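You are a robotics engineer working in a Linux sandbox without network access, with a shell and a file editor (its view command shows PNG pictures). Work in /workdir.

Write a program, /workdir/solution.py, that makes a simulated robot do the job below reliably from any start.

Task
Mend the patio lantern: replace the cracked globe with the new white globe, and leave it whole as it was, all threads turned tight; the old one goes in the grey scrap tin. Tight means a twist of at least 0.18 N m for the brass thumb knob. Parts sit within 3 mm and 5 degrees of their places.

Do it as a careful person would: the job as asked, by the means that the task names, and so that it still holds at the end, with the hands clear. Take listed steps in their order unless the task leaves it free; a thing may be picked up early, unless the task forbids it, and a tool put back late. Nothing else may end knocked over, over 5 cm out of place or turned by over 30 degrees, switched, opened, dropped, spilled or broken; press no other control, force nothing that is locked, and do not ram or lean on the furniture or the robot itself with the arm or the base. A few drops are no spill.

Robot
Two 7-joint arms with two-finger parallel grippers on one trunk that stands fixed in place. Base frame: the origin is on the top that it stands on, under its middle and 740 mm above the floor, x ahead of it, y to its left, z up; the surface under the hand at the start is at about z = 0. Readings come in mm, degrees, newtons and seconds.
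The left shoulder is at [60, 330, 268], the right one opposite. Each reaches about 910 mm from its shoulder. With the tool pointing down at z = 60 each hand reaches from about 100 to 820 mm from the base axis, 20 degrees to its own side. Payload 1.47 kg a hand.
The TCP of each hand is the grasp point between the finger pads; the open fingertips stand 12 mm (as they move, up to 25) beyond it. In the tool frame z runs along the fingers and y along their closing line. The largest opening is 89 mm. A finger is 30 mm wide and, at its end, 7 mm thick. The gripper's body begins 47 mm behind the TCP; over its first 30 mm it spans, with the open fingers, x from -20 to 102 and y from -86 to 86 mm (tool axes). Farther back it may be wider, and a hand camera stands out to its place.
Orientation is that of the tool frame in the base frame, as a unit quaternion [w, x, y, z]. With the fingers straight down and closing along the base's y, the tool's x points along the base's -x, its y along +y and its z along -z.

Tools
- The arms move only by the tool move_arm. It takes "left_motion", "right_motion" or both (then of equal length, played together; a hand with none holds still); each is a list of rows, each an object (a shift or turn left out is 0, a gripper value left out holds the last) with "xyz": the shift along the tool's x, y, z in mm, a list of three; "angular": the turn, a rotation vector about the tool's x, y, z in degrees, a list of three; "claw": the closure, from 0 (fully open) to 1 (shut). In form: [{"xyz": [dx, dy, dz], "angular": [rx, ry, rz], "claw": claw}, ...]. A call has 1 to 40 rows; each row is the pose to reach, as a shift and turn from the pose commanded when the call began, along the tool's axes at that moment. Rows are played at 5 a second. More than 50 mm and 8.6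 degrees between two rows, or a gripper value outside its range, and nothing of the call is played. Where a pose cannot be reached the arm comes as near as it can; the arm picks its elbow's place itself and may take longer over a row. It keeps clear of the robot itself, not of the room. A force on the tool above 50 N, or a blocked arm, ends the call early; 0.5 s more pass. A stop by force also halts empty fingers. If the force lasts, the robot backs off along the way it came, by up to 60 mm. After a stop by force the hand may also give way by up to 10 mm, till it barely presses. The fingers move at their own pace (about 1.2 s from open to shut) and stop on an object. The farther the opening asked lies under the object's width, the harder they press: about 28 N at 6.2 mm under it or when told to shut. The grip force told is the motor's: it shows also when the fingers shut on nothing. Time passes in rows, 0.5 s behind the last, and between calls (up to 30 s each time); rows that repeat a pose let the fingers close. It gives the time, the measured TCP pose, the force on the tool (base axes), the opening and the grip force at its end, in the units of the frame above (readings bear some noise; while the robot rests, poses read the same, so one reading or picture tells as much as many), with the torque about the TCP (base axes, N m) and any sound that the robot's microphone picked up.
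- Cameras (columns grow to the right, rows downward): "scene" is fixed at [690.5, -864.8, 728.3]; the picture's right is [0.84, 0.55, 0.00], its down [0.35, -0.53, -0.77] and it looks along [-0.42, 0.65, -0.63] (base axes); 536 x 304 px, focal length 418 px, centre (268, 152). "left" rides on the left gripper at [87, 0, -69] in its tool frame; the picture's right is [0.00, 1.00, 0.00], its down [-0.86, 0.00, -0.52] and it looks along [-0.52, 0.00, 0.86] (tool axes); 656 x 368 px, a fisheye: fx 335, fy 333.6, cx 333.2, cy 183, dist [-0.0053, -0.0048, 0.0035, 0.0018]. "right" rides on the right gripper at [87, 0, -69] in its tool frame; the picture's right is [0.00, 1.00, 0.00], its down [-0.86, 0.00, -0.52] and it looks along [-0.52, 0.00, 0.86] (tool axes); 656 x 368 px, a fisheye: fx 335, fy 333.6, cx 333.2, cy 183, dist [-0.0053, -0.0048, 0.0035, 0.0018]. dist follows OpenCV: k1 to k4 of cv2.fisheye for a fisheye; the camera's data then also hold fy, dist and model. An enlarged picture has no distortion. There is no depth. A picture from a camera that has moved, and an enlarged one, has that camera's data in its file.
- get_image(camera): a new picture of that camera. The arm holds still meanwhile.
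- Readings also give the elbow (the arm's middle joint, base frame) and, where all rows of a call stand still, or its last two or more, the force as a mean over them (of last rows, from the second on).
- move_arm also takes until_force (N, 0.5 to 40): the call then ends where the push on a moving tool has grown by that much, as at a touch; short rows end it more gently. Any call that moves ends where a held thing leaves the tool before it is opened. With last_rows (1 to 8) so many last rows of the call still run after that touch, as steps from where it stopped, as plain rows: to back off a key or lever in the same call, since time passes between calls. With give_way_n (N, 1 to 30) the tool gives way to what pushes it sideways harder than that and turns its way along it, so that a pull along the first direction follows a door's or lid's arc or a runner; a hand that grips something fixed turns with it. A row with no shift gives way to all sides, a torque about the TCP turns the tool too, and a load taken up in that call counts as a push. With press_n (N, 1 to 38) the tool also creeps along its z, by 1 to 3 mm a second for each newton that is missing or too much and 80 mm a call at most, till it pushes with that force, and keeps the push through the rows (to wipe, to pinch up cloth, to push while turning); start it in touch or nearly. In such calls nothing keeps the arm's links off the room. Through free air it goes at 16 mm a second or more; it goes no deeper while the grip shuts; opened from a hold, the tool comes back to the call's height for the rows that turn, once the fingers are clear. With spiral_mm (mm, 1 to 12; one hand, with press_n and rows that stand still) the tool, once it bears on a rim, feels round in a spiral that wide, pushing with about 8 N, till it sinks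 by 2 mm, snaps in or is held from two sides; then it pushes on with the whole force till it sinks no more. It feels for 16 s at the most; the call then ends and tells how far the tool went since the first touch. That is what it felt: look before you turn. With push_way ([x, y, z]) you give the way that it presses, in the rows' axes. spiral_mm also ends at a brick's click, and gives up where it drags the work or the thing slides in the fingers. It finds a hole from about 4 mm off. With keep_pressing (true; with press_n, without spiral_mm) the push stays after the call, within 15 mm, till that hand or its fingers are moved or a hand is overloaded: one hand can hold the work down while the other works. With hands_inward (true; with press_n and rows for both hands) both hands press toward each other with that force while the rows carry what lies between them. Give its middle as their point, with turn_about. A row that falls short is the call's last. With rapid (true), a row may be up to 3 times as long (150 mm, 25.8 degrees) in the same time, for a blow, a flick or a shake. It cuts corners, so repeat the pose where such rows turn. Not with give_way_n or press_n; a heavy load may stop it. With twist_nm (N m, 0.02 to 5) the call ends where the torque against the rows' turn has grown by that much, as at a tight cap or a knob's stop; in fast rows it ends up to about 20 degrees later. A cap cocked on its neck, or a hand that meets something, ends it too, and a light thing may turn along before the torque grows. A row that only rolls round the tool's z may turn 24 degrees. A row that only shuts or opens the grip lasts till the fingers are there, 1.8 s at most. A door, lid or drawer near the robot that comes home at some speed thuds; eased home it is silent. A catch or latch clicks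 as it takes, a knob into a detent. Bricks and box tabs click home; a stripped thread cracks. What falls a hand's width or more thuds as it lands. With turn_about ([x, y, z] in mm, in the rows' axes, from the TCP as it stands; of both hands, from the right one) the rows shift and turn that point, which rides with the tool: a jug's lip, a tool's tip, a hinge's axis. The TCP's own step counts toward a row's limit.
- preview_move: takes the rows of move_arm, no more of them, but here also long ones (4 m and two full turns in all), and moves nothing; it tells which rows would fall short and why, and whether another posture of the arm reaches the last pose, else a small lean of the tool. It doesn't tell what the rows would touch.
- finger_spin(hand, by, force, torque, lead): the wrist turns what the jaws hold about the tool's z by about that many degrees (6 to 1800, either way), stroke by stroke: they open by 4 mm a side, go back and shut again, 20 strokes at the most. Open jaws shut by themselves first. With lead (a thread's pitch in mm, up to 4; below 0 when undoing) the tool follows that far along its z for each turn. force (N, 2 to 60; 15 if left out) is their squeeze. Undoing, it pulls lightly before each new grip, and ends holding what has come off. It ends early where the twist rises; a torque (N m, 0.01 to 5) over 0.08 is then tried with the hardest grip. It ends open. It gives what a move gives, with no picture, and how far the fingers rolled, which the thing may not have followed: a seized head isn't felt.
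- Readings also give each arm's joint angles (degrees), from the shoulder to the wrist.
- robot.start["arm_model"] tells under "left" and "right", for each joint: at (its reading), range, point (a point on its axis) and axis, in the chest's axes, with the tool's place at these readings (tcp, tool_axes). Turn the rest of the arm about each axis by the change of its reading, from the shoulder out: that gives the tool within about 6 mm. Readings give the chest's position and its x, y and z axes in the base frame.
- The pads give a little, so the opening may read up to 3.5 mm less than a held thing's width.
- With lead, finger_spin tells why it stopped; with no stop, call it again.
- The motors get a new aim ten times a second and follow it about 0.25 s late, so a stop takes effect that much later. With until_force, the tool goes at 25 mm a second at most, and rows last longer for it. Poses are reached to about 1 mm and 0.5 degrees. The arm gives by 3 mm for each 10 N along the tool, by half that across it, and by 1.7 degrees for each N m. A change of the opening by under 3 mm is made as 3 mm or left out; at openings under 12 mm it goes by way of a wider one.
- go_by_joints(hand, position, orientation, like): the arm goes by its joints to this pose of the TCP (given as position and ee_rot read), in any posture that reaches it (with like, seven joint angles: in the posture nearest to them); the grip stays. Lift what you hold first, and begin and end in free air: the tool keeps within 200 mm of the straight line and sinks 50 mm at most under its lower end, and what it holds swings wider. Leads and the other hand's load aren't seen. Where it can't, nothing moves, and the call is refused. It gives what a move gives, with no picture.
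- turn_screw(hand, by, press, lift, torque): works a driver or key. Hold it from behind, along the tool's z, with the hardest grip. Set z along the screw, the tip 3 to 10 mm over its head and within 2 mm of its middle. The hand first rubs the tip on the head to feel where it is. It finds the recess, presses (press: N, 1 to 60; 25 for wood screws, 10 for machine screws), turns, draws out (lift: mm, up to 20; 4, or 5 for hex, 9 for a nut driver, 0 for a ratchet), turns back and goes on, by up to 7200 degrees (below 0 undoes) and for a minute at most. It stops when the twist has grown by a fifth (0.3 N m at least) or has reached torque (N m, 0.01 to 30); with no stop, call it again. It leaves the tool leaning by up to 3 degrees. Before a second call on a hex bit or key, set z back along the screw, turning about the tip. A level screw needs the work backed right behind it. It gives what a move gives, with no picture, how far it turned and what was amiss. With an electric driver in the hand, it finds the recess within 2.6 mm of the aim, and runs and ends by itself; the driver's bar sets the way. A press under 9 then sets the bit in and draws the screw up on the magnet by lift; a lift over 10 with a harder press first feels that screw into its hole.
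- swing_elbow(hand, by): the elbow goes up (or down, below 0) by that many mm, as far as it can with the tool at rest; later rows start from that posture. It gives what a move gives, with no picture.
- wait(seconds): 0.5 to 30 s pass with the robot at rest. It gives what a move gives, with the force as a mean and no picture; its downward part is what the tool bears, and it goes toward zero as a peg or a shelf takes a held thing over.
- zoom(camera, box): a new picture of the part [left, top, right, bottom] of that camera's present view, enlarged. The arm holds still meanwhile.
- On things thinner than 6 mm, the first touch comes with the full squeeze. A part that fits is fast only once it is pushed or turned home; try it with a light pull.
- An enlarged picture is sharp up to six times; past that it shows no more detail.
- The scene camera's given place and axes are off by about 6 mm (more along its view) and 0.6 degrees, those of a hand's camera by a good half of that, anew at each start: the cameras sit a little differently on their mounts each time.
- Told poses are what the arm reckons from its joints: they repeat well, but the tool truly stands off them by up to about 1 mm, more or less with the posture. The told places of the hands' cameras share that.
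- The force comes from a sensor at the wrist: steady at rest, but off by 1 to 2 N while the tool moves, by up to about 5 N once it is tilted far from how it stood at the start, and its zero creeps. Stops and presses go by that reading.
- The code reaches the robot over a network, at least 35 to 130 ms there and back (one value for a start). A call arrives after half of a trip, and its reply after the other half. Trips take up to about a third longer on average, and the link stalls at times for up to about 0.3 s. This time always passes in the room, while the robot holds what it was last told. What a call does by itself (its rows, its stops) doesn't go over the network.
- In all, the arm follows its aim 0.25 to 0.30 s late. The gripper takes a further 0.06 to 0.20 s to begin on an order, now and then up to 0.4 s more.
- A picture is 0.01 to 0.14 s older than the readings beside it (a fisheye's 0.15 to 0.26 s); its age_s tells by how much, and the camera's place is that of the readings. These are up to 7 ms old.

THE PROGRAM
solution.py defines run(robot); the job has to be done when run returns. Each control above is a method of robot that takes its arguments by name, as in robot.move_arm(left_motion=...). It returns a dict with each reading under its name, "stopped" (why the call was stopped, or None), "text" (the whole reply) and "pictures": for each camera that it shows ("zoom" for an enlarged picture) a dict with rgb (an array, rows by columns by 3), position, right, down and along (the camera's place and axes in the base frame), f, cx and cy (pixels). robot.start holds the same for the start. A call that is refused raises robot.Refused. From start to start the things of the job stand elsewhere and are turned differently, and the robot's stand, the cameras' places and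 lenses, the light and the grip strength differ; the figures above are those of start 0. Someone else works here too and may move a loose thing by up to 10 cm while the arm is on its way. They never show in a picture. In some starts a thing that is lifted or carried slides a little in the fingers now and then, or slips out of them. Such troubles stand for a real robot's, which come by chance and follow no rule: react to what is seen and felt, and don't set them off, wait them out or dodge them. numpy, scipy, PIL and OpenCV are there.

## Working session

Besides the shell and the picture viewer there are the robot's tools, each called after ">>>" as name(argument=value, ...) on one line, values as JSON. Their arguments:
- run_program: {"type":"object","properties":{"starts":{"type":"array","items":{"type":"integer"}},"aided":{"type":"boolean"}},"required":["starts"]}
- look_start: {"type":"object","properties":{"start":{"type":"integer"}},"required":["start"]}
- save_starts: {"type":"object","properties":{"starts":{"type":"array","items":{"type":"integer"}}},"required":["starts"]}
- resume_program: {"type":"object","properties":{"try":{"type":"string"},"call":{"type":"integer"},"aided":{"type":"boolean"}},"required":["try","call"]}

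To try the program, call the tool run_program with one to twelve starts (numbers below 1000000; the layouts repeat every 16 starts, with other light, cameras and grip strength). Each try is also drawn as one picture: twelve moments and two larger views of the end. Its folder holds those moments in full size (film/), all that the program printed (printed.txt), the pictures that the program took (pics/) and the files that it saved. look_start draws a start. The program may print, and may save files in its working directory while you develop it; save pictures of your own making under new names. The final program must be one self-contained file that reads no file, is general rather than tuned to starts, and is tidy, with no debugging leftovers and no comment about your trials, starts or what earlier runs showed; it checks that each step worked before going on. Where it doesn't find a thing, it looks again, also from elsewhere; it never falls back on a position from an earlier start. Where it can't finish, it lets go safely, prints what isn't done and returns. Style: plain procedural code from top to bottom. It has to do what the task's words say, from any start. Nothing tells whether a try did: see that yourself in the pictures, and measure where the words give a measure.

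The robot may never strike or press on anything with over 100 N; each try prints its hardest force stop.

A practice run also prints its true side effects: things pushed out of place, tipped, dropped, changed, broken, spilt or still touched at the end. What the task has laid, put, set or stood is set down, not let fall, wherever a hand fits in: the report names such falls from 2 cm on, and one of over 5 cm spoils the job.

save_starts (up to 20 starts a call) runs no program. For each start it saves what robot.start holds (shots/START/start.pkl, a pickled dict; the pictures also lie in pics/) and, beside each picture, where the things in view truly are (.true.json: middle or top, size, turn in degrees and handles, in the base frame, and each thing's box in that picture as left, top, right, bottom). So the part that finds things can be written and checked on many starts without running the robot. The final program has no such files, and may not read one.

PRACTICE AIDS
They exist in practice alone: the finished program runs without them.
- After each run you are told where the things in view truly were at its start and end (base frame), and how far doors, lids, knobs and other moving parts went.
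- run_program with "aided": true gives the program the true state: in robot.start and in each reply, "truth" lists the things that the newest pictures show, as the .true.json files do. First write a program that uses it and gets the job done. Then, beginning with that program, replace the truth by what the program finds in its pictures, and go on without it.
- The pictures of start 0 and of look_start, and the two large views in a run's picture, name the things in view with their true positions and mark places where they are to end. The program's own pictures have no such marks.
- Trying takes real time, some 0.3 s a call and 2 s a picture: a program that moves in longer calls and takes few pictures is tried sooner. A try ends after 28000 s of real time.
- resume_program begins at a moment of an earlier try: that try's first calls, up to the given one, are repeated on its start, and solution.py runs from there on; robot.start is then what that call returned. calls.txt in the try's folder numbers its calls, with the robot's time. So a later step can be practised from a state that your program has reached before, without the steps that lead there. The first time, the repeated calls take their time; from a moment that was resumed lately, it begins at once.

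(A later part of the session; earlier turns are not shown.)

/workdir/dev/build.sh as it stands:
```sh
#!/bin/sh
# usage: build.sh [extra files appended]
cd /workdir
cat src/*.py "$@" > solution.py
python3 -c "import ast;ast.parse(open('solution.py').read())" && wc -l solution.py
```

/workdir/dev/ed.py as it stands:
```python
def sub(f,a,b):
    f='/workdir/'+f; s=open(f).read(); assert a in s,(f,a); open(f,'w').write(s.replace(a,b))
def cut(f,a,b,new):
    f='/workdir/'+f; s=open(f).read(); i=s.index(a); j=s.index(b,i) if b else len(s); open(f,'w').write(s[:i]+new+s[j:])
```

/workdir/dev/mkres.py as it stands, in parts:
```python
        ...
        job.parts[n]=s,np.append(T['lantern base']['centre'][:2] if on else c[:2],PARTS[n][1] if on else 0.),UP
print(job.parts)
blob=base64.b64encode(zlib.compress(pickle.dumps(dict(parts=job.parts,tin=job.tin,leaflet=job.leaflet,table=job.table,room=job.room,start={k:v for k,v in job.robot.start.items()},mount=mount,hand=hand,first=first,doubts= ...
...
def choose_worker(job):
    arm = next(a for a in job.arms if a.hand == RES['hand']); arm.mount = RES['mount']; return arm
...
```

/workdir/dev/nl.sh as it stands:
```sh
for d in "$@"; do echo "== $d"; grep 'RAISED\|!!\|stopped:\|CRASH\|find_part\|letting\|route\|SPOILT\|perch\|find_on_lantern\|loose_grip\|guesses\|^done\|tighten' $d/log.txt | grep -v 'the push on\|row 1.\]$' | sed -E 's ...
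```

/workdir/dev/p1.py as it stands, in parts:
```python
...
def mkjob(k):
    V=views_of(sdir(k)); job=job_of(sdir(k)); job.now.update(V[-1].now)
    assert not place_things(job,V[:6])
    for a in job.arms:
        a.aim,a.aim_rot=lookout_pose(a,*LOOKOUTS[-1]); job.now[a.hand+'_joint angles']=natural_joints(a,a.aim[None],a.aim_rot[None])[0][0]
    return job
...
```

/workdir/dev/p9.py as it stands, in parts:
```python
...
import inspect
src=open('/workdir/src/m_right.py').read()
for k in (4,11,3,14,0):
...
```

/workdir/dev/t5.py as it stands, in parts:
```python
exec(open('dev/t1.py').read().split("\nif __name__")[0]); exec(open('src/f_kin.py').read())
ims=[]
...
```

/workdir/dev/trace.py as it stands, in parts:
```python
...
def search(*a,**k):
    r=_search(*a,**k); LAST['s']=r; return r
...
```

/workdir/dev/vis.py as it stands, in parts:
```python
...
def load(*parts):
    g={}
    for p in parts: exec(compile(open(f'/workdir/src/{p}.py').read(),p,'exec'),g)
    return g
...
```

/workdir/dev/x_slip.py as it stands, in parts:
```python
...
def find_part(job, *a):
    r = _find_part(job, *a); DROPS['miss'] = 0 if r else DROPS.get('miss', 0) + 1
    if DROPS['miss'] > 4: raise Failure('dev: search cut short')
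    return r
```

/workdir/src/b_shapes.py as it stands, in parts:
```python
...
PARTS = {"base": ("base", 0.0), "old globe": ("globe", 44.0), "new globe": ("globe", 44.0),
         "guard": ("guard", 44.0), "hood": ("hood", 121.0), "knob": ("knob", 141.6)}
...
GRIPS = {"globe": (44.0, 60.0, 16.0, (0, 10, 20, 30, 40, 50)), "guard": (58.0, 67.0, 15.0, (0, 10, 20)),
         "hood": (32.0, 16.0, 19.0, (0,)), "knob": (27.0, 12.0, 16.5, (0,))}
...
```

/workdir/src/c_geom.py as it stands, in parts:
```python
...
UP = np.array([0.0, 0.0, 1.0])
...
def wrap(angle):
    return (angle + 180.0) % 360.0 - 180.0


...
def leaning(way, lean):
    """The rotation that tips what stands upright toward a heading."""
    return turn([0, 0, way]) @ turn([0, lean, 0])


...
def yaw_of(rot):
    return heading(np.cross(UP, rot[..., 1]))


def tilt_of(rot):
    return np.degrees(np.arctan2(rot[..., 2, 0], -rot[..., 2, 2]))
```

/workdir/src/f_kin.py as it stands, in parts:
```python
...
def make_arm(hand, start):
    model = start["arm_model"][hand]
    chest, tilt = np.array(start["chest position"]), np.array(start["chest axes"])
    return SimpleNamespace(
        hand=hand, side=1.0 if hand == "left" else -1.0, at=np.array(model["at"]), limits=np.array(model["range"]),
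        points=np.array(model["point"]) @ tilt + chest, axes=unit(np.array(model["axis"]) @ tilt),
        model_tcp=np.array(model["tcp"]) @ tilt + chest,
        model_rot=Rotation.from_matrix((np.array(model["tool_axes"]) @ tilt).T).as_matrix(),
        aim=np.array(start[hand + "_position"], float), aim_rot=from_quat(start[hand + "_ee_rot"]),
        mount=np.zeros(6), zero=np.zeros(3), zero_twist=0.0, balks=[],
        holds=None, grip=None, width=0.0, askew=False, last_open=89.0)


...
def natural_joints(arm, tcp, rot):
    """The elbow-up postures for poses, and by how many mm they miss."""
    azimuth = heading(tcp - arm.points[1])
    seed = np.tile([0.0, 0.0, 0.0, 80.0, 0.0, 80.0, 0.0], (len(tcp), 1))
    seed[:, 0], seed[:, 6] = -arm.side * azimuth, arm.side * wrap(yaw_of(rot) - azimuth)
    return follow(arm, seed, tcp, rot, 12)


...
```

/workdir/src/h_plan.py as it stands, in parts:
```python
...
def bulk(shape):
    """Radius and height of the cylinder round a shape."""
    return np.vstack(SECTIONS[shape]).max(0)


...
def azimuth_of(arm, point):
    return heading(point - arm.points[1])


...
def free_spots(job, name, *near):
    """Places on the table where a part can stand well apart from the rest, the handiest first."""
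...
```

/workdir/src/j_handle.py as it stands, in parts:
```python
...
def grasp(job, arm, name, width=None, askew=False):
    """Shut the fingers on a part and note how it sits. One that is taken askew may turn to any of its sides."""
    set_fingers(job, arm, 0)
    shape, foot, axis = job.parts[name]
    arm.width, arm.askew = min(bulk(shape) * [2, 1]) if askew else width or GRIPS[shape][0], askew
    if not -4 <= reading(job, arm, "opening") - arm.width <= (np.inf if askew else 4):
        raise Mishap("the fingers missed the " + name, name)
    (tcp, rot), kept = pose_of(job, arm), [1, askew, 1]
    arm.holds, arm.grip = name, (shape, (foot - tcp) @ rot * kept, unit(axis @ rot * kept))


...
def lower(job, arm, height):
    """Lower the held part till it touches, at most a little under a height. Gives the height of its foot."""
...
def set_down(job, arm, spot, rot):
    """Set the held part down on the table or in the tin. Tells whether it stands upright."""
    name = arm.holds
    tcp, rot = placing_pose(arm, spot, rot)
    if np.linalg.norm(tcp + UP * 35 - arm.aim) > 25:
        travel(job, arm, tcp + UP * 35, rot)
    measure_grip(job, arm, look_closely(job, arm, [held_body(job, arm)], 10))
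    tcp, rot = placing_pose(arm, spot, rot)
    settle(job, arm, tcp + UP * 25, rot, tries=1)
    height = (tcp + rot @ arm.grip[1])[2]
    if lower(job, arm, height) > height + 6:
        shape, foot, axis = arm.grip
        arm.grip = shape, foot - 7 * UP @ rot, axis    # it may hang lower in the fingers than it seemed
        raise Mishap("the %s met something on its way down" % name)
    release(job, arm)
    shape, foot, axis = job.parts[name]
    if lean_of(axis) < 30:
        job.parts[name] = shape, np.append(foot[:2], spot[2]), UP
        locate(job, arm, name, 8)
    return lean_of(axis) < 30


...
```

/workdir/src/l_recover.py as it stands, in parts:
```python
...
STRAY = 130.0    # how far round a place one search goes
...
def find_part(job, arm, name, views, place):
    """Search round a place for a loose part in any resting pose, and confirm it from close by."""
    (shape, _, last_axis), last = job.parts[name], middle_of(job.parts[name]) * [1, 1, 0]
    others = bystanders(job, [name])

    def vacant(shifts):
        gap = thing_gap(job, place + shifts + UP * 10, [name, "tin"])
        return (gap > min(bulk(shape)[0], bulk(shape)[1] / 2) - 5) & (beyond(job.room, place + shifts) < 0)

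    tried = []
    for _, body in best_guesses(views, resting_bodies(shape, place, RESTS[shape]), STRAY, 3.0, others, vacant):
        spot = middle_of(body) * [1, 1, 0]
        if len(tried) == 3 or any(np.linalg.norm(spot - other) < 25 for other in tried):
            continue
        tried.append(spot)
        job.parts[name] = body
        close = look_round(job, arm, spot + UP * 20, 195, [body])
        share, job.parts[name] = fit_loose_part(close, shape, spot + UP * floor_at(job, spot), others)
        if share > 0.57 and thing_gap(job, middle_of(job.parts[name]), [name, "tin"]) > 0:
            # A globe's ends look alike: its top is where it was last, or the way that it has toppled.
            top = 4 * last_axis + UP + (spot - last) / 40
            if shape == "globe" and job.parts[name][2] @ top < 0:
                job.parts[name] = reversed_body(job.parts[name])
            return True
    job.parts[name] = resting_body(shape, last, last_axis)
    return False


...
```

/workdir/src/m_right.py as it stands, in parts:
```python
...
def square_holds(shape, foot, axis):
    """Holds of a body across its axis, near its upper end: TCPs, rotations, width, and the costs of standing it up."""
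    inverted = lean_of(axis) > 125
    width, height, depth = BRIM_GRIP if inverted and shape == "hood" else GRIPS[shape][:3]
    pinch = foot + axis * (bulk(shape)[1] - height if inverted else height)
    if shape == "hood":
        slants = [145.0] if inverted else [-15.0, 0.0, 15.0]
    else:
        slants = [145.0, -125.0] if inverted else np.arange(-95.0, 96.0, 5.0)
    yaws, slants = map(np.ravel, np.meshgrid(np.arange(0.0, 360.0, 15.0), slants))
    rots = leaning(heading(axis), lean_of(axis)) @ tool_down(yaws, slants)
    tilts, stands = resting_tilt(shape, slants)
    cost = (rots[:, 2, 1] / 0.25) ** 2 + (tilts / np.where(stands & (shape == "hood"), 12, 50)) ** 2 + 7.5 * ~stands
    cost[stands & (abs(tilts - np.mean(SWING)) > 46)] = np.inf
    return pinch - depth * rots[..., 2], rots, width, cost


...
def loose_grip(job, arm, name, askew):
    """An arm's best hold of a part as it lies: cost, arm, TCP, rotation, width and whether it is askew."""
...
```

```bash
cd /workdir; cat > /tmp/e7.py <<'EOF'
exec(open('/workdir/dev/ed.py').read())
sub('src/l_recover.py','RESTS[shape]), STRAY, 3.0, others, vacant):','RESTS[shape]), STRAY, 3.0, (), vacant):')
sub('src/j_handle.py','''    if lower(job, arm, height) > height + 6:
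        shape, foot, axis = arm.grip
        arm.grip = shape, foot - 7 * UP @ rot, axis    # it may hang lower in the fingers than it seemed
''','''    if lower(job, arm, height) > height + arm.leeway:
        arm.leeway += 7    # it may hang lower in the fingers than it seems
''')
sub('src/j_handle.py','''    arm.width, arm.askew = min(bulk(shape) * [2, 1]) if askew else width or GRIPS[shape][0], askew
''','''    arm.width = min(bulk(shape) * [2, 1]) if askew else width or GRIPS[shape][0]
    arm.askew, arm.leeway = askew, 8.0
''')
sub('src/f_kin.py','askew=False, last_open=89.0)','askew=False, leeway=0.0, last_open=89.0)')
sub('src/m_right.py','slants = [145.0] if inverted else [-15.0, 0.0, 15.0]','slants = [145.0] if inverted else np.arange(-30.0, 46.0, 15.0)')
sub('src/m_right.py','''    return pinch - depth * rots[..., 2], rots, width, cost
''','''    along = slants / 4 * (shape == "hood" and not inverted)    # keeps the pads' corners off the hood's brim
    return pinch - depth * rots[..., 2] + along[:, None] * rots[..., 0], rots, width, cost
''')
sub('dev/x_slip.py',"DROPS['miss'] > 4","DROPS['miss'] > 12")
EOF
python3 /tmp/e7.py
cat > dev/p11.py <<'EOF'
exec(open('/workdir/dev/p1.py').read().split("if __name__")[0])
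for k in map(int,sys.argv[1:]):
    job=mkjob(k); job.worker=choose_worker(job); L=job.parts['base'][1]
    job.parts['knob']=('knob',free_spots(job,'knob',L)[0],UP); out=[]
    for way in range(0,360,30):
        job.parts['hood']=('hood',L+UP*144.5,leaning(way,43)[:,2])
        g=min((loose_grip(job,a,'hood',False) for a in job.arms),key=lambda g:g[0]); ax=job.parts['hood'][2]@g[3]
        out.append('%s%2.0f/%+3.0f'%(g[1].hand[0],g[0],np.degrees(np.arctan2(ax[0],-ax[2]))))
    print('%2d'%k,' '.join(out))
EOF
(python3 dev/p11.py 0 1 2 3 & python3 dev/p11.py 4 5 6 7 & python3 dev/p11.py 8 9 10 11 & python3 dev/p11.py 12 13 14 15; wait) | sort -n
```

```text
 0 r 1/ +0 r 1/ +0 r 1/ +0 r 1/ -0 r 1/ -0 r 2/-15 r 2/-15 r 1/ -0 r 1/ +0 r 1/ +0 r 1/ +0 r 1/ +0
 1 r14/+45 r14/+45 r 8/+30 r 3/+15 r 1/ -0 r 1/ -0 r 2/-15 r 2/-15 r 1/ +0 r 1/ -0 r 4/+15 r 9/+30
 2 l 1/ +0 l 1/ +0 l 1/ +0 l 1/ -0 l 1/ -0 l 2/-15 l 2/-15 l 1/ -0 l 1/ +0 l 1/ +0 l 1/ +0 l 1/ +0
 3 r 1/ +0 r 1/ +0 r 1/ +0 r 1/ +0 r 1/ +0 r 1/ -0 r 2/ -0 r 8/-30 l12/-30 l 8/+15 r 4/-15 r 1/ -0
 4 r 3/+15 r 4/+15 r 2/+15 r 1/ +0 r 1/ -0 r 1/ -0 r 1/ -0 r 2/-15 r 1/ +0 r 1/ -0 r 1/ +0 r 2/ +0
 5 r 1/ +0 r 1/ +0 r 1/ +0 r 1/ +0 r 1/ -0 l 5/ -0 l 6/-15 r 6/-15 r 1/ +0 r 1/ -0 r 1/ +0 r 1/ +0
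 6 l 1/ +0 l 1/ +0 l 1/ +0 l 1/ -0 l 2/-15 r 5/ -0 r 5/ -0 l 1/ -0 l 1/ +0 l 1/ +0 l 1/ +0 l 1/ +0
 7 l 1/ +0 l 1/ +0 l 1/ +0 l 1/ -0 l 1/ -0 l 2/-15 l 2/-15 l 1/ -0 l 1/ +0 l 1/ +0 l 1/ +0 l 1/ +0
 8 r 1/ +0 r 1/ +0 r 1/ +0 r 1/ +0 r 1/ +0 r 1/ -0 r 5/-15 r10/-30 l24/-30 r10/-30 r 2/ -0 r 1/ +0
 9 r 2/+15 r 2/+15 r 1/ +0 r 1/ +0 r 1/ -0 r 1/ -0 r 2/-15 r 1/ -0 r 1/ +0 r 1/ -0 r 1/ +0 r 2/+15
10 r 6/+30 r 6/+30 r 2/+15 r 1/ +0 r 1/ -0 r 1/ -0 r 2/-15 r 1/ -0 r 1/ +0 r 1/ -0 r 2/ +0 r 5/+15
11 r 1/ +0 r 1/ +0 r 1/ +0 r 1/ +0 r 2/+15 r 2/+15 r 1/ -0 r 1/ -0 r 2/-15 r 2/-15 r 1/ -0 r 1/ -0
12 r 1/ +0 r 1/ +0 r 1/ +0 r 1/ +0 r 1/ -0 r 4/-15 l 6/-15 l 6/+15 l 7/+15 r 4/-15 r 1/ +0 r 1/ +0
13 r 1/ +0 r 1/ +0 r 1/ +0 r 1/ +0 r 1/ +0 r 1/ -0 r 1/ -0 r 7/-30 r13/-30 r 8/-30 r 3/-15 r 1/ -0
14 l 2/+15 l 1/ +0 l 1/ +0 l 1/ -0 l 1/ -0 l 2/-15 l 2/-15 l 1/ -0 l 1/ +0 l 1/ +0 l 1/ +0 l 2/+15
15 r166/+45 r125/+45 r16/+45 r 9/+30 r 1/ -0 r 1/ -0 r 2/-15 r 2/-15 r 1/ +0 r 2/ -0 r 9/+30 r16/+45
```

```bash
cd /workdir; python3 - <<'EOF'
exec(open('/workdir/dev/ed.py').read())
sub('dev/mkres.py','print(job.parts)','for n in doubts: job.parts[n]=job.parts[n][0],job.parts["base"][1]+UP*170,UP')
EOF
python3 dev/mkres.py runs/056_start2113 151 2 hood; sh dev/build.sh dev/trace.py dev/x_res.py dev/wrap.py
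```

```text
2050 solution.py
```

>>> resume_program(try="056_start2113", call=151, aided=true)

```text
start 2113: the program ran to its end; ended at 652 s after 255 calls; force stops 0; side effects: none; picture: runs/057_start2113/film.png
truly, at the start (base frame, mm): lantern base middle [686.0, -191.0, 74.0], turned -82.0 degrees; new white globe middle [798.0, 72.0, 35.0], turned 34.0 degrees; wire guard middle [686.0, -191.0, 82.0], turned -82.0 degrees; lantern hood middle [686.0, -191.0, 131.0], turned -82.0 degrees; brass thumb knob middle [686.0, -191.0, 151.0], turned -82.0 degrees; cracked globe middle [686.0, -191.0, 79.0], turned -82.0 degrees; lantern scrap top [300.0, 20.0, 4.0], turned 0.0 degrees; grey scrap tin middle [300.0, 20.0, 15.0], turned 0.0 degrees
truly, at the end (base frame, mm): lantern base middle [683.0, -190.0, 74.0], turned -75.0 degrees; new white globe middle [683.0, -191.0, 79.0], turned -5.0 degrees; wire guard middle [684.0, -191.0, 82.0], turned -76.0 degrees; lantern hood middle [683.0, -191.0, 131.0], turned -23.0 degrees; brass thumb knob middle [683.0, -190.0, 151.0], turned -30.0 degrees; cracked globe middle [301.0, 22.0, 39.0], turned -39.0 degrees; lantern scrap top [300.0, 20.0, 4.0], turned 0.0 degrees
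```

```bash
cd /workdir; python3 dev/mkres.py runs/056_start2120 152 2 hood; sh dev/build.sh dev/trace.py dev/x_res.py dev/wrap.py
```

```text
2050 solution.py
```

>>> resume_program(try="056_start2120", call=152, aided=true)

```text
start 2120: the program ran to its end; ended at 283 s after 18 calls; force stops 0; side effects: none; picture: runs/058_start2120/film.png
truly, at the start (base frame, mm): lantern base middle [164.0, -194.0, 74.0], turned -131.0 degrees; new white globe middle [345.0, -194.0, 35.0], turned 4.0 degrees; wire guard middle [164.0, -194.0, 82.0], turned -131.0 degrees; lantern hood middle [164.0, -194.0, 131.0], turned -131.0 degrees; brass thumb knob middle [164.0, -194.0, 151.0], turned -131.0 degrees; cracked globe middle [164.0, -194.0, 79.0], turned -131.0 degrees; lantern scrap top [370.0, 150.0, 4.0], turned -90.0 degrees; lantern leaflet middle [649.0, -43.0, 133.0], turned -85.0 degrees; grey scrap tin middle [370.0, 150.0, 15.0], turned -90.0 degrees
truly, at the end (base frame, mm): lantern base middle [164.0, -196.0, 74.0], turned -131.0 degrees; new white globe middle [345.0, -194.0, 35.0], turned 4.0 degrees; wire guard middle [164.0, -196.0, 82.0], turned -131.0 degrees; lantern hood middle [157.0, -205.0, 152.0], turned -78.0 degrees; brass thumb knob middle [151.0, -60.0, 10.0], turned 15.0 degrees; cracked globe middle [164.0, -196.0, 79.0], turned -131.0 degrees; lantern scrap top [370.0, 150.0, 4.0], turned -90.0 degrees
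```

```bash
cd /workdir; python3 dev/mkres.py runs/056_start2118 331 7 hood; sh dev/build.sh dev/trace.py dev/x_res.py dev/wrap.py
```

```text
2050 solution.py
```

>>> resume_program(try="056_start2118", call=331, aided=true)

```text
start 2118: the program ran to its end; ended at 1004 s after 215 calls; force stops 0; side effects: none; picture: runs/059_start2118/film.png
truly, at the start (base frame, mm): lantern base middle [386.0, 208.0, 74.0], turned 66.0 degrees; new white globe middle [432.0, 96.0, 35.0], turned -92.0 degrees; wire guard middle [386.0, 208.0, 82.0], turned 66.0 degrees; lantern hood middle [386.0, 208.0, 131.0], turned 66.0 degrees; brass thumb knob middle [386.0, 208.0, 151.0], turned 66.0 degrees; cracked globe middle [386.0, 208.0, 79.0], turned 66.0 degrees; lantern scrap top [800.0, -20.0, 4.0], turned 180.0 degrees; lantern leaflet middle [612.0, -293.0, 133.0], turned -173.0 degrees
truly, at the end (base frame, mm): lantern base middle [379.0, 214.0, 74.0], turned 74.0 degrees; new white globe middle [380.0, 214.0, 79.0], turned -38.0 degrees; wire guard middle [381.0, 215.0, 82.0], turned 147.0 degrees; lantern hood middle [379.0, 213.0, 131.0], turned 141.0 degrees; brass thumb knob middle [379.0, 214.0, 151.0], turned 156.0 degrees; cracked globe middle [802.0, -22.0, 39.0], turned 133.0 degrees; lantern scrap top [800.0, -20.0, 4.0], turned 180.0 degrees
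```

```bash
cd /workdir; python3 dev/mkres.py runs/056_start2114 423 8 knob; sh dev/build.sh dev/trace.py dev/x_res.py dev/wrap.py
```

```text
2050 solution.py
```

>>> resume_program(try="056_start2114", call=423, aided=true)

```text
start 2114: the program ran to its end; ended at 1252 s after 228 calls; force stops 0; side effects: none; picture: runs/060_start2114/film.png
truly, at the start (base frame, mm): lantern base middle [473.0, 282.0, 74.0], turned 80.0 degrees; new white globe middle [546.0, 124.0, 35.0], turned -10.0 degrees; wire guard middle [473.0, 282.0, 82.0], turned 80.0 degrees; lantern hood middle [473.0, 282.0, 131.0], turned 80.0 degrees; brass thumb knob middle [473.0, 282.0, 151.0], turned 80.0 degrees; cracked globe middle [473.0, 282.0, 79.0], turned 80.0 degrees; lantern scrap top [800.0, -20.0, 4.0], turned 180.0 degrees
truly, at the end (base frame, mm): lantern base middle [465.0, 281.0, 74.0], turned 84.0 degrees; new white globe middle [465.0, 281.0, 79.0], turned -7.0 degrees; wire guard middle [465.0, 281.0, 82.0], turned 39.0 degrees; lantern hood middle [465.0, 281.0, 131.0], turned 121.0 degrees; brass thumb knob middle [465.0, 281.0, 151.0], turned 24.0 degrees; cracked globe middle [800.0, -22.0, 39.0], turned -10.0 degrees; lantern scrap top [800.0, -20.0, 4.0], turned 180.0 degrees
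```

```bash
cd /workdir; W=150 sh dev/nl.sh runs/05[7-9]_* runs/060_* | grep -v 'find_on_lantern.*True z\(44\|121\|141\) '
```

```text
== runs/057_start2113
   perch views 4 share 0.90 foot [-0 0 144] lean 40
#11 find_on_lantern hood True z144 hood err[-0 0 0] tilt 39.8/40
#11 loose_grip hood right square cost 14 [702 -179 176] tilt 5 roll 0.00
#227 tighten True 0.23
done
== runs/058_start2120
   perch views 4 share 0.86 foot [-2 -3 144] lean 46
#12 find_on_lantern hood True z144 hood err[0 -0 -0] tilt 45.7/45
#12 take_loose RAISED Failure('there is no way to take the hood as it lies')
stopped: there is no way to take the hood as it lies. Not done: take off the hood; take off the guard; put the cracked globe in the tin; put on the ne
== runs/059_start2118
   perch views 4 share 0.26 foot [11 -3 124] lean 0
#12 find_on_lantern hood False z170 hood err[56 15 138] tilt 0.0/59
   guesses 0.38[322 194] 0.36[343 170]
#24 find_part True sh0.77 [-0 -0 0] hood err[-0 0 -0] tilt 59.1/59
#24 loose_grip hood left square cost 17 [307 185 55] tilt 43 roll -0.22
#24 loose_grip hood right square cost 13 [306 186 54] tilt 58 roll -0.22
#44 set_down RAISED Mishap('the hood is not where it was', 'hood', 'hood')
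   guesses 0.91[246 131]
#67 find_part True sh1.00 [0 0 1] hood err[-0 -0 -0] tilt 0.1/0
#187 tighten True 0.23
done
== runs/060_start2114
   perch views 4 share 0.37 foot [8 -1 145] lean 3
#11 find_on_lantern knob False z170 knob err[31 65 169] tilt 0.0/180
   guesses 0.67[439 216] 0.54[475 408]
#23 find_part True sh1.00 [-0 -0 -1] knob err[-0 -0 -0] tilt 180.0/180
#23 loose_grip knob left square cost 13 [434 205 30] tilt -35 roll 0.00
#23 loose_grip knob left askew cost 17 [435 210 30] tilt -20 roll 0.00
#23 loose_grip knob right square cost 32 [436 201 28] tilt 55 roll -0.00
   guesses 0.88[466 85]
#52 find_part True sh0.92 [-0 -0 0] knob err[-0 -1 1] tilt 84.1/85
#52 loose_grip knob left square cost 2 [452 80 29] tilt 49 roll -0.00
#52 loose_grip knob left askew cost 12 [467 86 29] tilt -5 roll 0.00
#52 loose_grip knob right askew cost 22 [469 75 28] tilt 55 roll -0.00
#81 lift RAISED Mishap('the knob slipped out', 'knob')
   guesses 0.92[449 118] 0.67[443 232] 0.57[479 226]
#96 find_part True sh1.01 [0 -0 1] knob err[-0 -0 -0] tilt 0.0/0
#199 tighten True 0.23
done
```

```bash
cd /workdir; cat > /tmp/p12.py <<'EOF'
exec(open('/workdir/dev/p1.py').read().split("if __name__")[0])
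job=mkjob(8); job.worker=choose_worker(job); L=np.array([164.,-196,0])
for n in job.parts:
    if n not in('new globe',): job.parts[n]=job.parts[n][0],L+UP*PARTS[n][1],UP
job.parts['knob']=('knob',np.array([151.,-60,0]),UP)
for way in (215,225,235,245):
    job.parts['hood']=('hood',L+[-2.6,-3.6,144.1],leaning(way,45.7)[:,2])
    for a in job.arms:
        g=loose_grip(job,a,'hood',False); ax=job.parts['hood'][2]@g[3]
        print(way,a.hand,'%.0f'%g[0],g[2],'tilt %.0f slant %.0f wrist %.0f'%(tilt_of(g[3]),np.degrees(np.arctan2(ax[0],-ax[2])),wrap(yaw_of(g[3])-azimuth_of(a,L))),natural_joints(a,g[2][None],g[3][None]))
EOF
python3 /tmp/p12.py; sed -n '/loose_grip hood right/,/^#67/p' runs/059_start2118/log.txt | grep -v go_by | cut -c1-160
```

```text
215 left 66 [ 141.9 -213.3  171.5] tilt 16 slant -30 wrist 114 (array([[ 84.5,  24.4,   2.7,  93.5, -15.2,  71.2, 128.1]]), array([0.]))
215 right 14 [ 140.2 -211.9  170.9] tilt 6 slant -30 wrist 18 (array([[ 81.5, -88.1,  28.7, 179.5,  -2.2,  88.9,  10.9]]), array([0.]))
225 left 56 [ 145.4 -217.7  171.2] tilt 12 slant -30 wrist 102 (array([[ 82.9,  40.8,   1.2,  66.7,  -6. ,  95.8, 105.4]]), array([0.]))
225 right 77 [ 142.6 -215.4  170.9] tilt 6 slant -30 wrist 28 (array([[  84.8, -102.1,   31.2,  181. ,    0.2,   94.3,   -2. ]]), array([14.8]))
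235 left 41 [ 149.1 -220.8  170.9] tilt 6 slant -30 wrist 99 (array([[ 81. ,  54.7,  -0.1,  43.7,  -0.3, 112.5,  99.4]]), array([0.]))
235 right 126 [ 151.  -223.7  171.2] tilt 30 slant 45 wrist 114 (array([[  18.1,  -71.8,  -49.8,  177. ,    1.2,   87.6, -171.3]]), array([0.]))
245 left 34 [ 153.  -222.6  170.9] tilt 6 slant -30 wrist 109 (array([[ 79. ,  55.2,  -0.9,  42.8,   4.6, 112.7, 107.3]]), array([0.]))
245 right 39 [ 153.3 -223.8  169.9] tilt -15 slant -30 wrist -56 (array([[ 10.8, -86.4, -47.3, 181. ,  -1.9,  91.1,   8.2]]), array([0.3]))
#24 t655 loose_grip hood right square cost 13.4 [306.7 186.1 54.2] tilt 58 roll -0.22
#32 t698 settle [0.8 -0.2 0.4]
#33 t699 grasp hood p[307.4 185.7 54.5] F[0.1 -0.1 0.4] T0.01 w-56 op31.5
#35 t704 edge_away p[269.9 155.3 89.1] F[0.0 -0.1 -0.3] T0.01 w-58 op31.5 knob[319.0 60.0 10.0] y156.0 base[383.0 207.0] y66.0
#39 t710 measure_grip grip[2.0 1.4 27.4] hood err[1.8 -1.2 7.9] tilt 0.5/1
#41 t714 lower hood 7.8/0.0 p[245.6 133.6 35.2] F[-0.1 0.3 0.5] T0.01 w-75 op31.5
#44 t717 measure False s0.59 [-3.5 -2.0] hood err[1.5 -0.9 -0.5]
#44 t717 set_down RAISED Mishap('the hood is not where it was', 'hood', 'hood')
trying again: the hood is not where it was
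   guesses 0.91[246.5 131.1]
#67 t763 find_part True sh1.00 [0.0 0.0 1.0] hood err[-0.4 -0.0 -0.3] tilt 0.1/0
```

```bash
cd /workdir; python3 - <<'EOF'
import glob,re,pickle
rows=[]
for f in sorted(glob.glob('runs/0[2-6]*/log.txt')):
    L=open(f).read().split('\n'); c=[x for x in L if ' calibrate ' in x and 'RAISED' not in x]
    if not c: continue
    hand=c[0].split()[3]; m=re.findall(r'\[([^\]]*)\]',c[0])[0]
    try: C=pickle.load(open(f.replace('log.txt','calls.pkl'),'rb'))
    except Exception: continue
    z=[i+1 for i,x in enumerate(C) if x['call']=='zoom' and x['args'].get('camera')!=hand]
    s=[re.search(r'measure (\w+ s[\d.]+)',x).group(1).replace('True ','')+x.split(' err')[0].split('] ')[-1][:5] for x in L if ' measure ' in x and 'RAISED' not in x and any(int(x.split()[0][1:])==k for k in z)]
    k=int(f.split('start')[1].split('/')[0])
    if s: print(f[5:-8],k%16,hand,s[:4])
    rows.append([float(v) for v in m.split()])
import numpy as np
r=np.unique(np.array(rows),axis=0); print(len(r),r.std(0),abs(r).max(0))
EOF
```

```text
030_start7 7 left ['s0.97old g', 's0.93old g']
054_start2111 15 right ['s0.92hood']
111 [2.53176268 2.09899895 3.57885533] [ 7.5  5.4 11.3]
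```

```bash
cd /workdir; cp -r src bak/src_2335; sh dev/build.sh dev/trace.py dev/x_upset.py dev/wrap.py
```

```text
2061 solution.py
```

>>> run_program(starts=[2130,2132,2137,2140], aided=true)

```text
start 2130: the program ran to its end; ended at 361 s after 212 calls; force stops 0; side effects: none; picture: runs/061_start2130/film.png
truly, at the start (base frame, mm): lantern base middle [473.0, 282.0, 74.0], turned 80.0 degrees; new white globe middle [546.0, 124.0, 35.0], turned -10.0 degrees; wire guard middle [473.0, 282.0, 82.0], turned 80.0 degrees; lantern hood middle [473.0, 282.0, 131.0], turned 80.0 degrees; brass thumb knob middle [473.0, 282.0, 151.0], turned 80.0 degrees; cracked globe middle [473.0, 282.0, 79.0], turned 80.0 degrees; lantern scrap top [800.0, -20.0, 4.0], turned 180.0 degrees; lantern leaflet middle [654.0, -266.0, 133.0], turned -179.0 degrees
truly, at the end (base frame, mm): lantern base middle [467.0, 278.0, 74.0], turned 77.0 degrees; new white globe middle [546.0, 124.0, 35.0], turned -10.0 degrees; wire guard middle [344.0, 300.0, 38.0], turned 123.0 degrees; lantern hood middle [416.0, 109.0, 11.0], turned 70.0 degrees; brass thumb knob middle [345.0, 206.0, 10.0], turned -118.0 degrees; cracked globe middle [632.0, 85.0, 35.0], turned 31.0 degrees; lantern scrap top [800.0, -20.0, 4.0], turned 180.0 degrees

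start 2132: the program ran to its end; ended at 1138 s after 599 calls; force stops 0; side effects: none; picture: runs/061_start2132/film.png
truly, at the start (base frame, mm): lantern base middle [555.0, -119.0, 74.0], turned -107.0 degrees; new white globe middle [662.0, -231.0, 35.0], turned 7.0 degrees; wire guard middle [555.0, -119.0, 82.0], turned -107.0 degrees; lantern hood middle [555.0, -119.0, 131.0], turned -107.0 degrees; brass thumb knob middle [555.0, -119.0, 151.0], turned -107.0 degrees; cracked globe middle [555.0, -119.0, 79.0], turned -107.0 degrees; lantern scrap top [200.0, 20.0, 4.0], turned 0.0 degrees; lantern leaflet middle [360.0, 325.0, 133.0], turned 12.0 degrees; grey scrap tin middle [200.0, 20.0, 15.0], turned 0.0 degrees
truly, at the end (base frame, mm): lantern base middle [545.0, -114.0, 74.0], turned -117.0 degrees; new white globe middle [545.0, -114.0, 79.0], turned 8.0 degrees; wire guard middle [546.0, -114.0, 82.0], turned -119.0 degrees; lantern hood middle [545.0, -114.0, 131.0], turned -75.0 degrees; brass thumb knob middle [545.0, -114.0, 151.0], turned 123.0 degrees; cracked globe middle [199.0, 24.0, 39.0], turned -66.0 degrees; lantern scrap top [200.0, 20.0, 4.0], turned 0.0 degrees

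start 2137: the program ran to its end; ended at 802 s after 462 calls; force stops 0; side effects: none; picture: runs/061_start2137/film.png
truly, at the start (base frame, mm): lantern base middle [568.0, -305.0, 74.0], turned -63.0 degrees; new white globe middle [726.0, -52.0, 35.0], turned 1.0 degrees; wire guard middle [568.0, -305.0, 82.0], turned -63.0 degrees; lantern hood middle [568.0, -305.0, 131.0], turned -63.0 degrees; brass thumb knob middle [568.0, -305.0, 151.0], turned -63.0 degrees; cracked globe middle [568.0, -305.0, 79.0], turned -63.0 degrees; lantern scrap top [300.0, 20.0, 4.0], turned 0.0 degrees; grey scrap tin middle [300.0, 20.0, 15.0], turned 0.0 degrees; lantern leaflet middle [432.0, 325.0, 133.0], turned -11.0 degrees
truly, at the end (base frame, mm): lantern base middle [557.0, -302.0, 74.0], turned -61.0 degrees; new white globe middle [558.0, -302.0, 79.0], turned -16.0 degrees; wire guard middle [558.0, -302.0, 82.0], turned -61.0 degrees; lantern hood middle [556.0, -302.0, 131.0], turned -93.0 degrees; brass thumb knob middle [557.0, -302.0, 151.0], turned 2.0 degrees; cracked globe middle [301.0, 23.0, 39.0], turned -10.0 degrees; lantern scrap top [300.0, 20.0, 4.0], turned 0.0 degrees

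start 2140: the program ran to its end; ended at 1162 s after 596 calls; force stops 0; side effects: none; picture: runs/061_start2140/film.png
truly, at the start (base frame, mm): lantern base middle [283.0, -207.0, 74.0], turned -145.0 degrees; new white globe middle [39.0, 97.0, 35.0], turned -170.0 degrees; wire guard middle [283.0, -207.0, 82.0], turned -145.0 degrees; lantern hood middle [283.0, -207.0, 131.0], turned -145.0 degrees; brass thumb knob middle [283.0, -207.0, 151.0], turned -145.0 degrees; cracked globe middle [283.0, -207.0, 79.0], turned -145.0 degrees; lantern scrap top [370.0, 350.0, 4.0], turned -90.0 degrees; lantern leaflet middle [585.0, 64.0, 133.0], turned -94.0 degrees
truly, at the end (base frame, mm): lantern base middle [266.0, -211.0, 74.0], turned -152.0 degrees; new white globe middle [266.0, -211.0, 79.0], turned -92.0 degrees; wire guard middle [266.0, -211.0, 82.0], turned -150.0 degrees; lantern hood middle [265.0, -212.0, 131.0], turned 31.0 degrees; brass thumb knob middle [266.0, -211.0, 151.0], turned -25.0 degrees; cracked globe middle [369.0, 350.0, 39.0], turned -17.0 degrees; lantern scrap top [370.0, 350.0, 4.0], turned -90.0 degrees
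```

```bash
cd /workdir; W=140 sh dev/nl.sh runs/061_* | grep 'RAISED\|==\|SPOILT\|stopped\|done\|find_part'; sh dev/build.sh dev/trace.py dev/x_hem.py dev/wrap.py
```

```text
== runs/061_start2130
SPOILT tin [-55 64 0]
#186 discard_globe RAISED Mishap('the tin is not where it was', 'tin')
#193 route RAISED NoWay('there is no clear way for the arm')
#194 route RAISED NoWay('there is no clear way for the arm')
#195 route RAISED NoWay('there is no clear way for the arm')
#196 route RAISED NoWay('there is no clear way for the arm')
#197 route RAISED NoWay('there is no clear way for the arm')
#198 route RAISED NoWay('there is no clear way for the arm')
#199 route RAISED NoWay('there is no clear way for the arm')
#200 route RAISED NoWay('there is no clear way for the arm')
#201 route RAISED NoWay('there is no clear way for the arm')
stopped: there is no clear way for the arm. Not done: put the cracked globe in the tin; put on the new globe; put on the guard; put on the h
== runs/061_start2132
SPOILT tin [73 43 0]
#178 discard_globe RAISED Mishap('the tin is not where it was', 'tin')
SPOILT lantern [49 34 0]
#196 hover_over RAISED Mishap('the new globe is not where it was', 'new globe', 'new globe')
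#211 find_part True sh0.82 [-0 0 1] new globe err[-0 0 -0] tilt 0.0/0
#220 stack RAISED Mishap('the lantern is not where it was', 'base')
#271 travel RAISED Mishap('the hood slipped out', 'hood')
#286 find_part True sh0.82 [0 -0 1] hood err[-0 0 -1] tilt 0.1/0
SPOILT knob [112 -189 0]
#306 hover_over RAISED Mishap('the knob is not where it was', 'knob', 'knob')
#333 find_part False sh0.64 [0 0 1] knob err[111 -188 -0] tilt 0.0/0
#358 find_part False sh0.28 [0 0 1] knob err[111 -188 -0] tilt 0.0/0
#382 find_part False sh0.80 [0 0 1] knob err[111 -188 -0] tilt 0.0/0
#394 find_part True sh0.98 [0 0 1] knob err[-0 0 -1] tilt 0.0/0
#404 travel RAISED Mishap('the knob slipped out', 'knob')
#419 find_part True sh1.01 [0 0 -1] knob err[-5 1 -3] tilt 180.0/144
#447 find_part True sh0.88 [1 -0 0] knob err[-0 0 0] tilt 85.4/85
done
== runs/061_start2137
SPOILT tin [-81 -25 0]
#177 discard_globe RAISED Mishap('the tin is not where it was', 'tin')
SPOILT lantern [-60 -1 0]
#204 stack RAISED Mishap('the lantern is not where it was', 'base')
SPOILT hood
#266 find_part True sh0.90 [-0 0 1] hood err[-0 0 -1] tilt 0.2/0
SPOILT knob [-204 81 0]
#285 hover_over RAISED Mishap('the knob is not where it was', 'knob', 'knob')
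#314 find_part False sh0.52 [0 0 1] knob err[-204 81 -0] tilt 0.0/0
#326 find_part True sh0.85 [0 -0 1] knob err[0 -0 -1] tilt 0.0/0
done
== runs/061_start2140
SPOILT tin [-48 69 0]
#188 discard_globe RAISED Mishap('the tin is not where it was', 'tin')
SPOILT lantern [17 -57 0]
#216 stack RAISED Mishap('the lantern is not where it was', 'base')
SPOILT hood
#293 find_part True sh0.84 [-0 0 1] hood err[0 -0 -0] tilt 0.0/0
SPOILT knob [-108 191 0]
#313 hover_over RAISED Mishap('the knob is not where it was', 'knob', 'knob')
#340 find_part False sh0.25 [0 0 1] knob err[-108 191 -0] tilt 0.0/0
#364 find_part False sh0.08 [0 0 1] knob err[-108 191 -0] tilt 0.0/0
#390 find_part False sh0.27 [0 0 1] knob err[-108 191 -0] tilt 0.0/0
#416 find_part False sh0.35 [0 0 1] knob err[-108 191 -0] tilt 0.0/0
#450 find_part False sh0.16 [0 0 1] knob err[-108 191 -0] tilt 0.0/0
#464 find_part True sh0.83 [0 -0 1] knob err[-0 -0 -1] tilt 0.0/0
done
2076 solution.py
```

>>> run_program(starts=[2146,2153,2149,2159], aided=true)

```text
start 2146: the program ran to its end; ended at 1291 s after 661 calls; force stops 0; side effects: none; picture: runs/062_start2146/film.png
truly, at the start (base frame, mm): lantern base middle [473.0, 282.0, 74.0], turned 80.0 degrees; new white globe middle [546.0, 124.0, 35.0], turned -10.0 degrees; wire guard middle [473.0, 282.0, 82.0], turned 80.0 degrees; lantern hood middle [473.0, 282.0, 131.0], turned 80.0 degrees; brass thumb knob middle [473.0, 282.0, 151.0], turned 80.0 degrees; cracked globe middle [473.0, 282.0, 79.0], turned 80.0 degrees; lantern scrap top [800.0, -20.0, 4.0], turned 180.0 degrees
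truly, at the end (base frame, mm): lantern base middle [460.0, 287.0, 74.0], turned 89.0 degrees; new white globe middle [460.0, 287.0, 79.0], turned 76.0 degrees; wire guard middle [461.0, 287.0, 82.0], turned 69.0 degrees; lantern hood middle [461.0, 286.0, 131.0], turned 107.0 degrees; brass thumb knob middle [460.0, 287.0, 151.0], turned 31.0 degrees; cracked globe middle [803.0, -19.0, 39.0], turned 108.0 degrees; lantern scrap top [800.0, -20.0, 4.0], turned 180.0 degrees

start 2153: the program ran to its end; ended at 776 s after 418 calls; force stops 0; side effects: none; picture: runs/062_start2153/film.png
truly, at the start (base frame, mm): lantern base middle [568.0, -305.0, 74.0], turned -63.0 degrees; new white globe middle [726.0, -52.0, 35.0], turned 1.0 degrees; wire guard middle [568.0, -305.0, 82.0], turned -63.0 degrees; lantern hood middle [568.0, -305.0, 131.0], turned -63.0 degrees; brass thumb knob middle [568.0, -305.0, 151.0], turned -63.0 degrees; cracked globe middle [568.0, -305.0, 79.0], turned -63.0 degrees; lantern scrap top [300.0, 20.0, 4.0], turned 0.0 degrees; grey scrap tin middle [300.0, 20.0, 15.0], turned 0.0 degrees; lantern leaflet middle [432.0, 325.0, 133.0], turned -11.0 degrees
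truly, at the end (base frame, mm): lantern base middle [573.0, -308.0, 74.0], turned -65.0 degrees; new white globe middle [726.0, -52.0, 35.0], turned 1.0 degrees; wire guard middle [575.0, -308.0, 82.0], turned -66.0 degrees; lantern hood middle [574.0, -308.0, 131.0], turned -48.0 degrees; brass thumb knob middle [586.0, -179.0, 10.0], turned 22.0 degrees; cracked globe middle [574.0, -308.0, 79.0], turned -65.0 degrees; lantern scrap top [300.0, 20.0, 4.0], turned 0.0 degrees

start 2149: the program ran to its end; ended at 1263 s after 700 calls; force stops 0; side effects: none; picture: runs/062_start2149/film.png
truly, at the start (base frame, mm): lantern base middle [314.0, -326.0, 74.0], turned 177.0 degrees; new white globe middle [375.0, -169.0, 35.0], turned -166.0 degrees; wire guard middle [314.0, -326.0, 82.0], turned 177.0 degrees; lantern hood middle [314.0, -326.0, 131.0], turned 177.0 degrees; brass thumb knob middle [314.0, -326.0, 151.0], turned 177.0 degrees; cracked globe middle [314.0, -326.0, 79.0], turned 177.0 degrees; lantern scrap top [370.0, 250.0, 4.0], turned -90.0 degrees; lantern leaflet middle [589.0, -54.0, 133.0], turned -96.0 degrees
truly, at the end (base frame, mm): lantern base middle [309.0, -322.0, 74.0], turned 166.0 degrees; new white globe middle [309.0, -322.0, 79.0], turned 80.0 degrees; wire guard middle [309.0, -322.0, 82.0], turned 134.0 degrees; lantern hood middle [310.0, -321.0, 131.0], turned -168.0 degrees; brass thumb knob middle [309.0, -322.0, 151.0], turned 74.0 degrees; cracked globe middle [368.0, 250.0, 39.0], turned -122.0 degrees; lantern scrap top [370.0, 250.0, 4.0], turned -90.0 degrees

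start 2159: the program ran to its end; ended at 989 s after 527 calls; force stops 0; side effects: none; picture: runs/062_start2159/film.png
truly, at the start (base frame, mm): lantern base middle [737.0, -170.0, 74.0], turned -124.0 degrees; new white globe middle [615.0, -108.0, 35.0], turned 54.0 degrees; wire guard middle [737.0, -170.0, 82.0], turned -124.0 degrees; lantern hood middle [737.0, -170.0, 131.0], turned -124.0 degrees; brass thumb knob middle [737.0, -170.0, 151.0], turned -124.0 degrees; cracked globe middle [737.0, -170.0, 79.0], turned -124.0 degrees; lantern scrap top [300.0, 20.0, 4.0], turned 0.0 degrees; lantern leaflet middle [530.0, 279.0, 133.0], turned -20.0 degrees; grey scrap tin middle [300.0, 20.0, 15.0], turned 0.0 degrees
truly, at the end (base frame, mm): lantern base middle [743.0, -182.0, 74.0], turned -119.0 degrees; new white globe middle [743.0, -182.0, 79.0], turned 102.0 degrees; wire guard middle [744.0, -182.0, 82.0], turned -131.0 degrees; lantern hood middle [743.0, -183.0, 131.0], turned -100.0 degrees; brass thumb knob middle [743.0, -182.0, 151.0], turned 3.0 degrees; cracked globe middle [300.0, 23.0, 39.0], turned -76.0 degrees; lantern scrap top [300.0, 20.0, 4.0], turned 0.0 degrees
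```

```bash
cd /workdir; W=140 sh dev/nl.sh runs/062_* | grep 'RAISED\|==\|SPOILT\|stopped\|done\|find_part False\|!!'
```

```text
== runs/062_start2146
SPOILT knob way 23 dist 67 tilt 85 base off [1 -0] 80.0
SPOILT over knob [471 281] 80.0
SPOILT knob way 49 dist 64 tilt 85 base off [1 0] 80.0
SPOILT over knob [471 281] 80.0
SPOILT knob way -21 dist 68 tilt 85 base off [1 0] 80.0
SPOILT over knob [471 281] 80.0
SPOILT nothing guard
SPOILT over guard [471 281] 80.0
SPOILT new globe way -91 dist 71 tilt 90 base off [1 0] 80.0
SPOILT over new globe [471 281] 80.0
#479 lift RAISED Mishap('the guard slipped out', 'guard')
done
== runs/062_start2149
#153 lower RAISED Mishap('the knob slipped out', 'knob')
SPOILT over knob [313 -327] 178.0
SPOILT knob way -49 dist 65 tilt 85 base off [-0 -0] 178.0
SPOILT over knob [313 -327] 178.0
SPOILT knob way -34 dist 69 tilt 85 base off [0 -0] 178.0
SPOILT over knob [313 -327] 178.0
#318 lift RAISED Mishap('the hood slipped out', 'hood')
#344 lift RAISED Mishap('the guard slipped out', 'guard')
#372 travel RAISED Mishap('the guard slipped out', 'guard')
#399 go_by_joints RAISED Mishap('go_by_joints was refused: it found no way there; nothing moved')
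SPOILT over guard [313 -327] 178.0
SPOILT new globe way 50 dist 87 tilt 90 base off [-0 -1] 178.0
SPOILT over new globe [313 -327] 178.0
#549 travel RAISED Mishap('the knob slipped out', 'knob')
done
== runs/062_start2153
SPOILT knob way 59 dist 65 tilt 85 base off [-0 -0] -66.0
SPOILT over knob [566 -308] -66.0
SPOILT knob way 44 dist 65 tilt 85 base off [-0 0] -66.0
SPOILT over knob [566 -308] -66.0
   !! 275 522 ['right hand out of reach, approached as far as the arm can: row 21 (row 21: joint 7 at its end (1 is at the shoulder); short 
   !! 276 524 ['right hand out of reach, approached as far as the arm can: row 6 (row 6: joint 7 at its end (1 is at the shoulder); short by
#276 set_down RAISED Mishap('the knob met something on its way down')
#278 go_by_joints RAISED Mishap('go_by_joints was refused: it found no way there; nothing moved')
SPOILT over knob [566 -308] -66.0
#293 grasp RAISED Mishap('the fingers missed the guard', 'guard')
#302 pick RAISED Mishap('the fingers met something over the guard', 'base', 'guard')
#321 grasp RAISED Mishap('the fingers missed the guard', 'guard')
#333 grasp RAISED Mishap('the fingers missed the guard', 'guard')
#345 grasp RAISED Mishap('the fingers missed the guard', 'guard')
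#357 grasp RAISED Mishap('the fingers missed the guard', 'guard')
   !! 358 670 ["right hand out of reach, approached as far as the arm can: row 1 (row 1: the arm can't take that pose from this posture; sho
#369 grasp RAISED Mishap('the fingers missed the guard', 'guard')
   !! 370 691 ["right hand out of reach, approached as far as the arm can: row 1 (row 1: the arm can't take that pose from this posture; sho
#381 grasp RAISED Mishap('the fingers missed the guard', 'guard')
   !! 382 711 ["right hand out of reach, approached as far as the arm can: row 1 (row 1: the arm can't take that pose from this posture; sho
#390 pick RAISED Mishap('the fingers met something over the guard', 'base', 'guard')
#409 grasp RAISED Mishap('the fingers missed the guard', 'guard')
   !! 410 762 ["right hand out of reach, approached as far as the arm can: row 1 (row 1: the arm can't take that pose from this posture; sho
stopped: the fingers missed the guard. Not done: take off the guard; put the cracked globe in the tin; put on the new globe; put on the guar
== runs/062_start2159
SPOILT nothing knob
SPOILT over knob [738 -171] -122.0
SPOILT nothing knob
SPOILT over knob [738 -171] -122.0
SPOILT nothing knob
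SPOILT over knob [738 -171] -122.0
SPOILT nothing guard
SPOILT over guard [738 -171] -122.0
SPOILT new globe way 24 dist 85 tilt 90 base off [6 -11] -119.0
#287 find_on_lantern RAISED Mishap('the lantern is not where it was', 'base')
SPOILT over new globe [744 -183] -119.0
#337 hover_over RAISED Mishap('the guard is not where it was', 'guard', 'guard')
done
```

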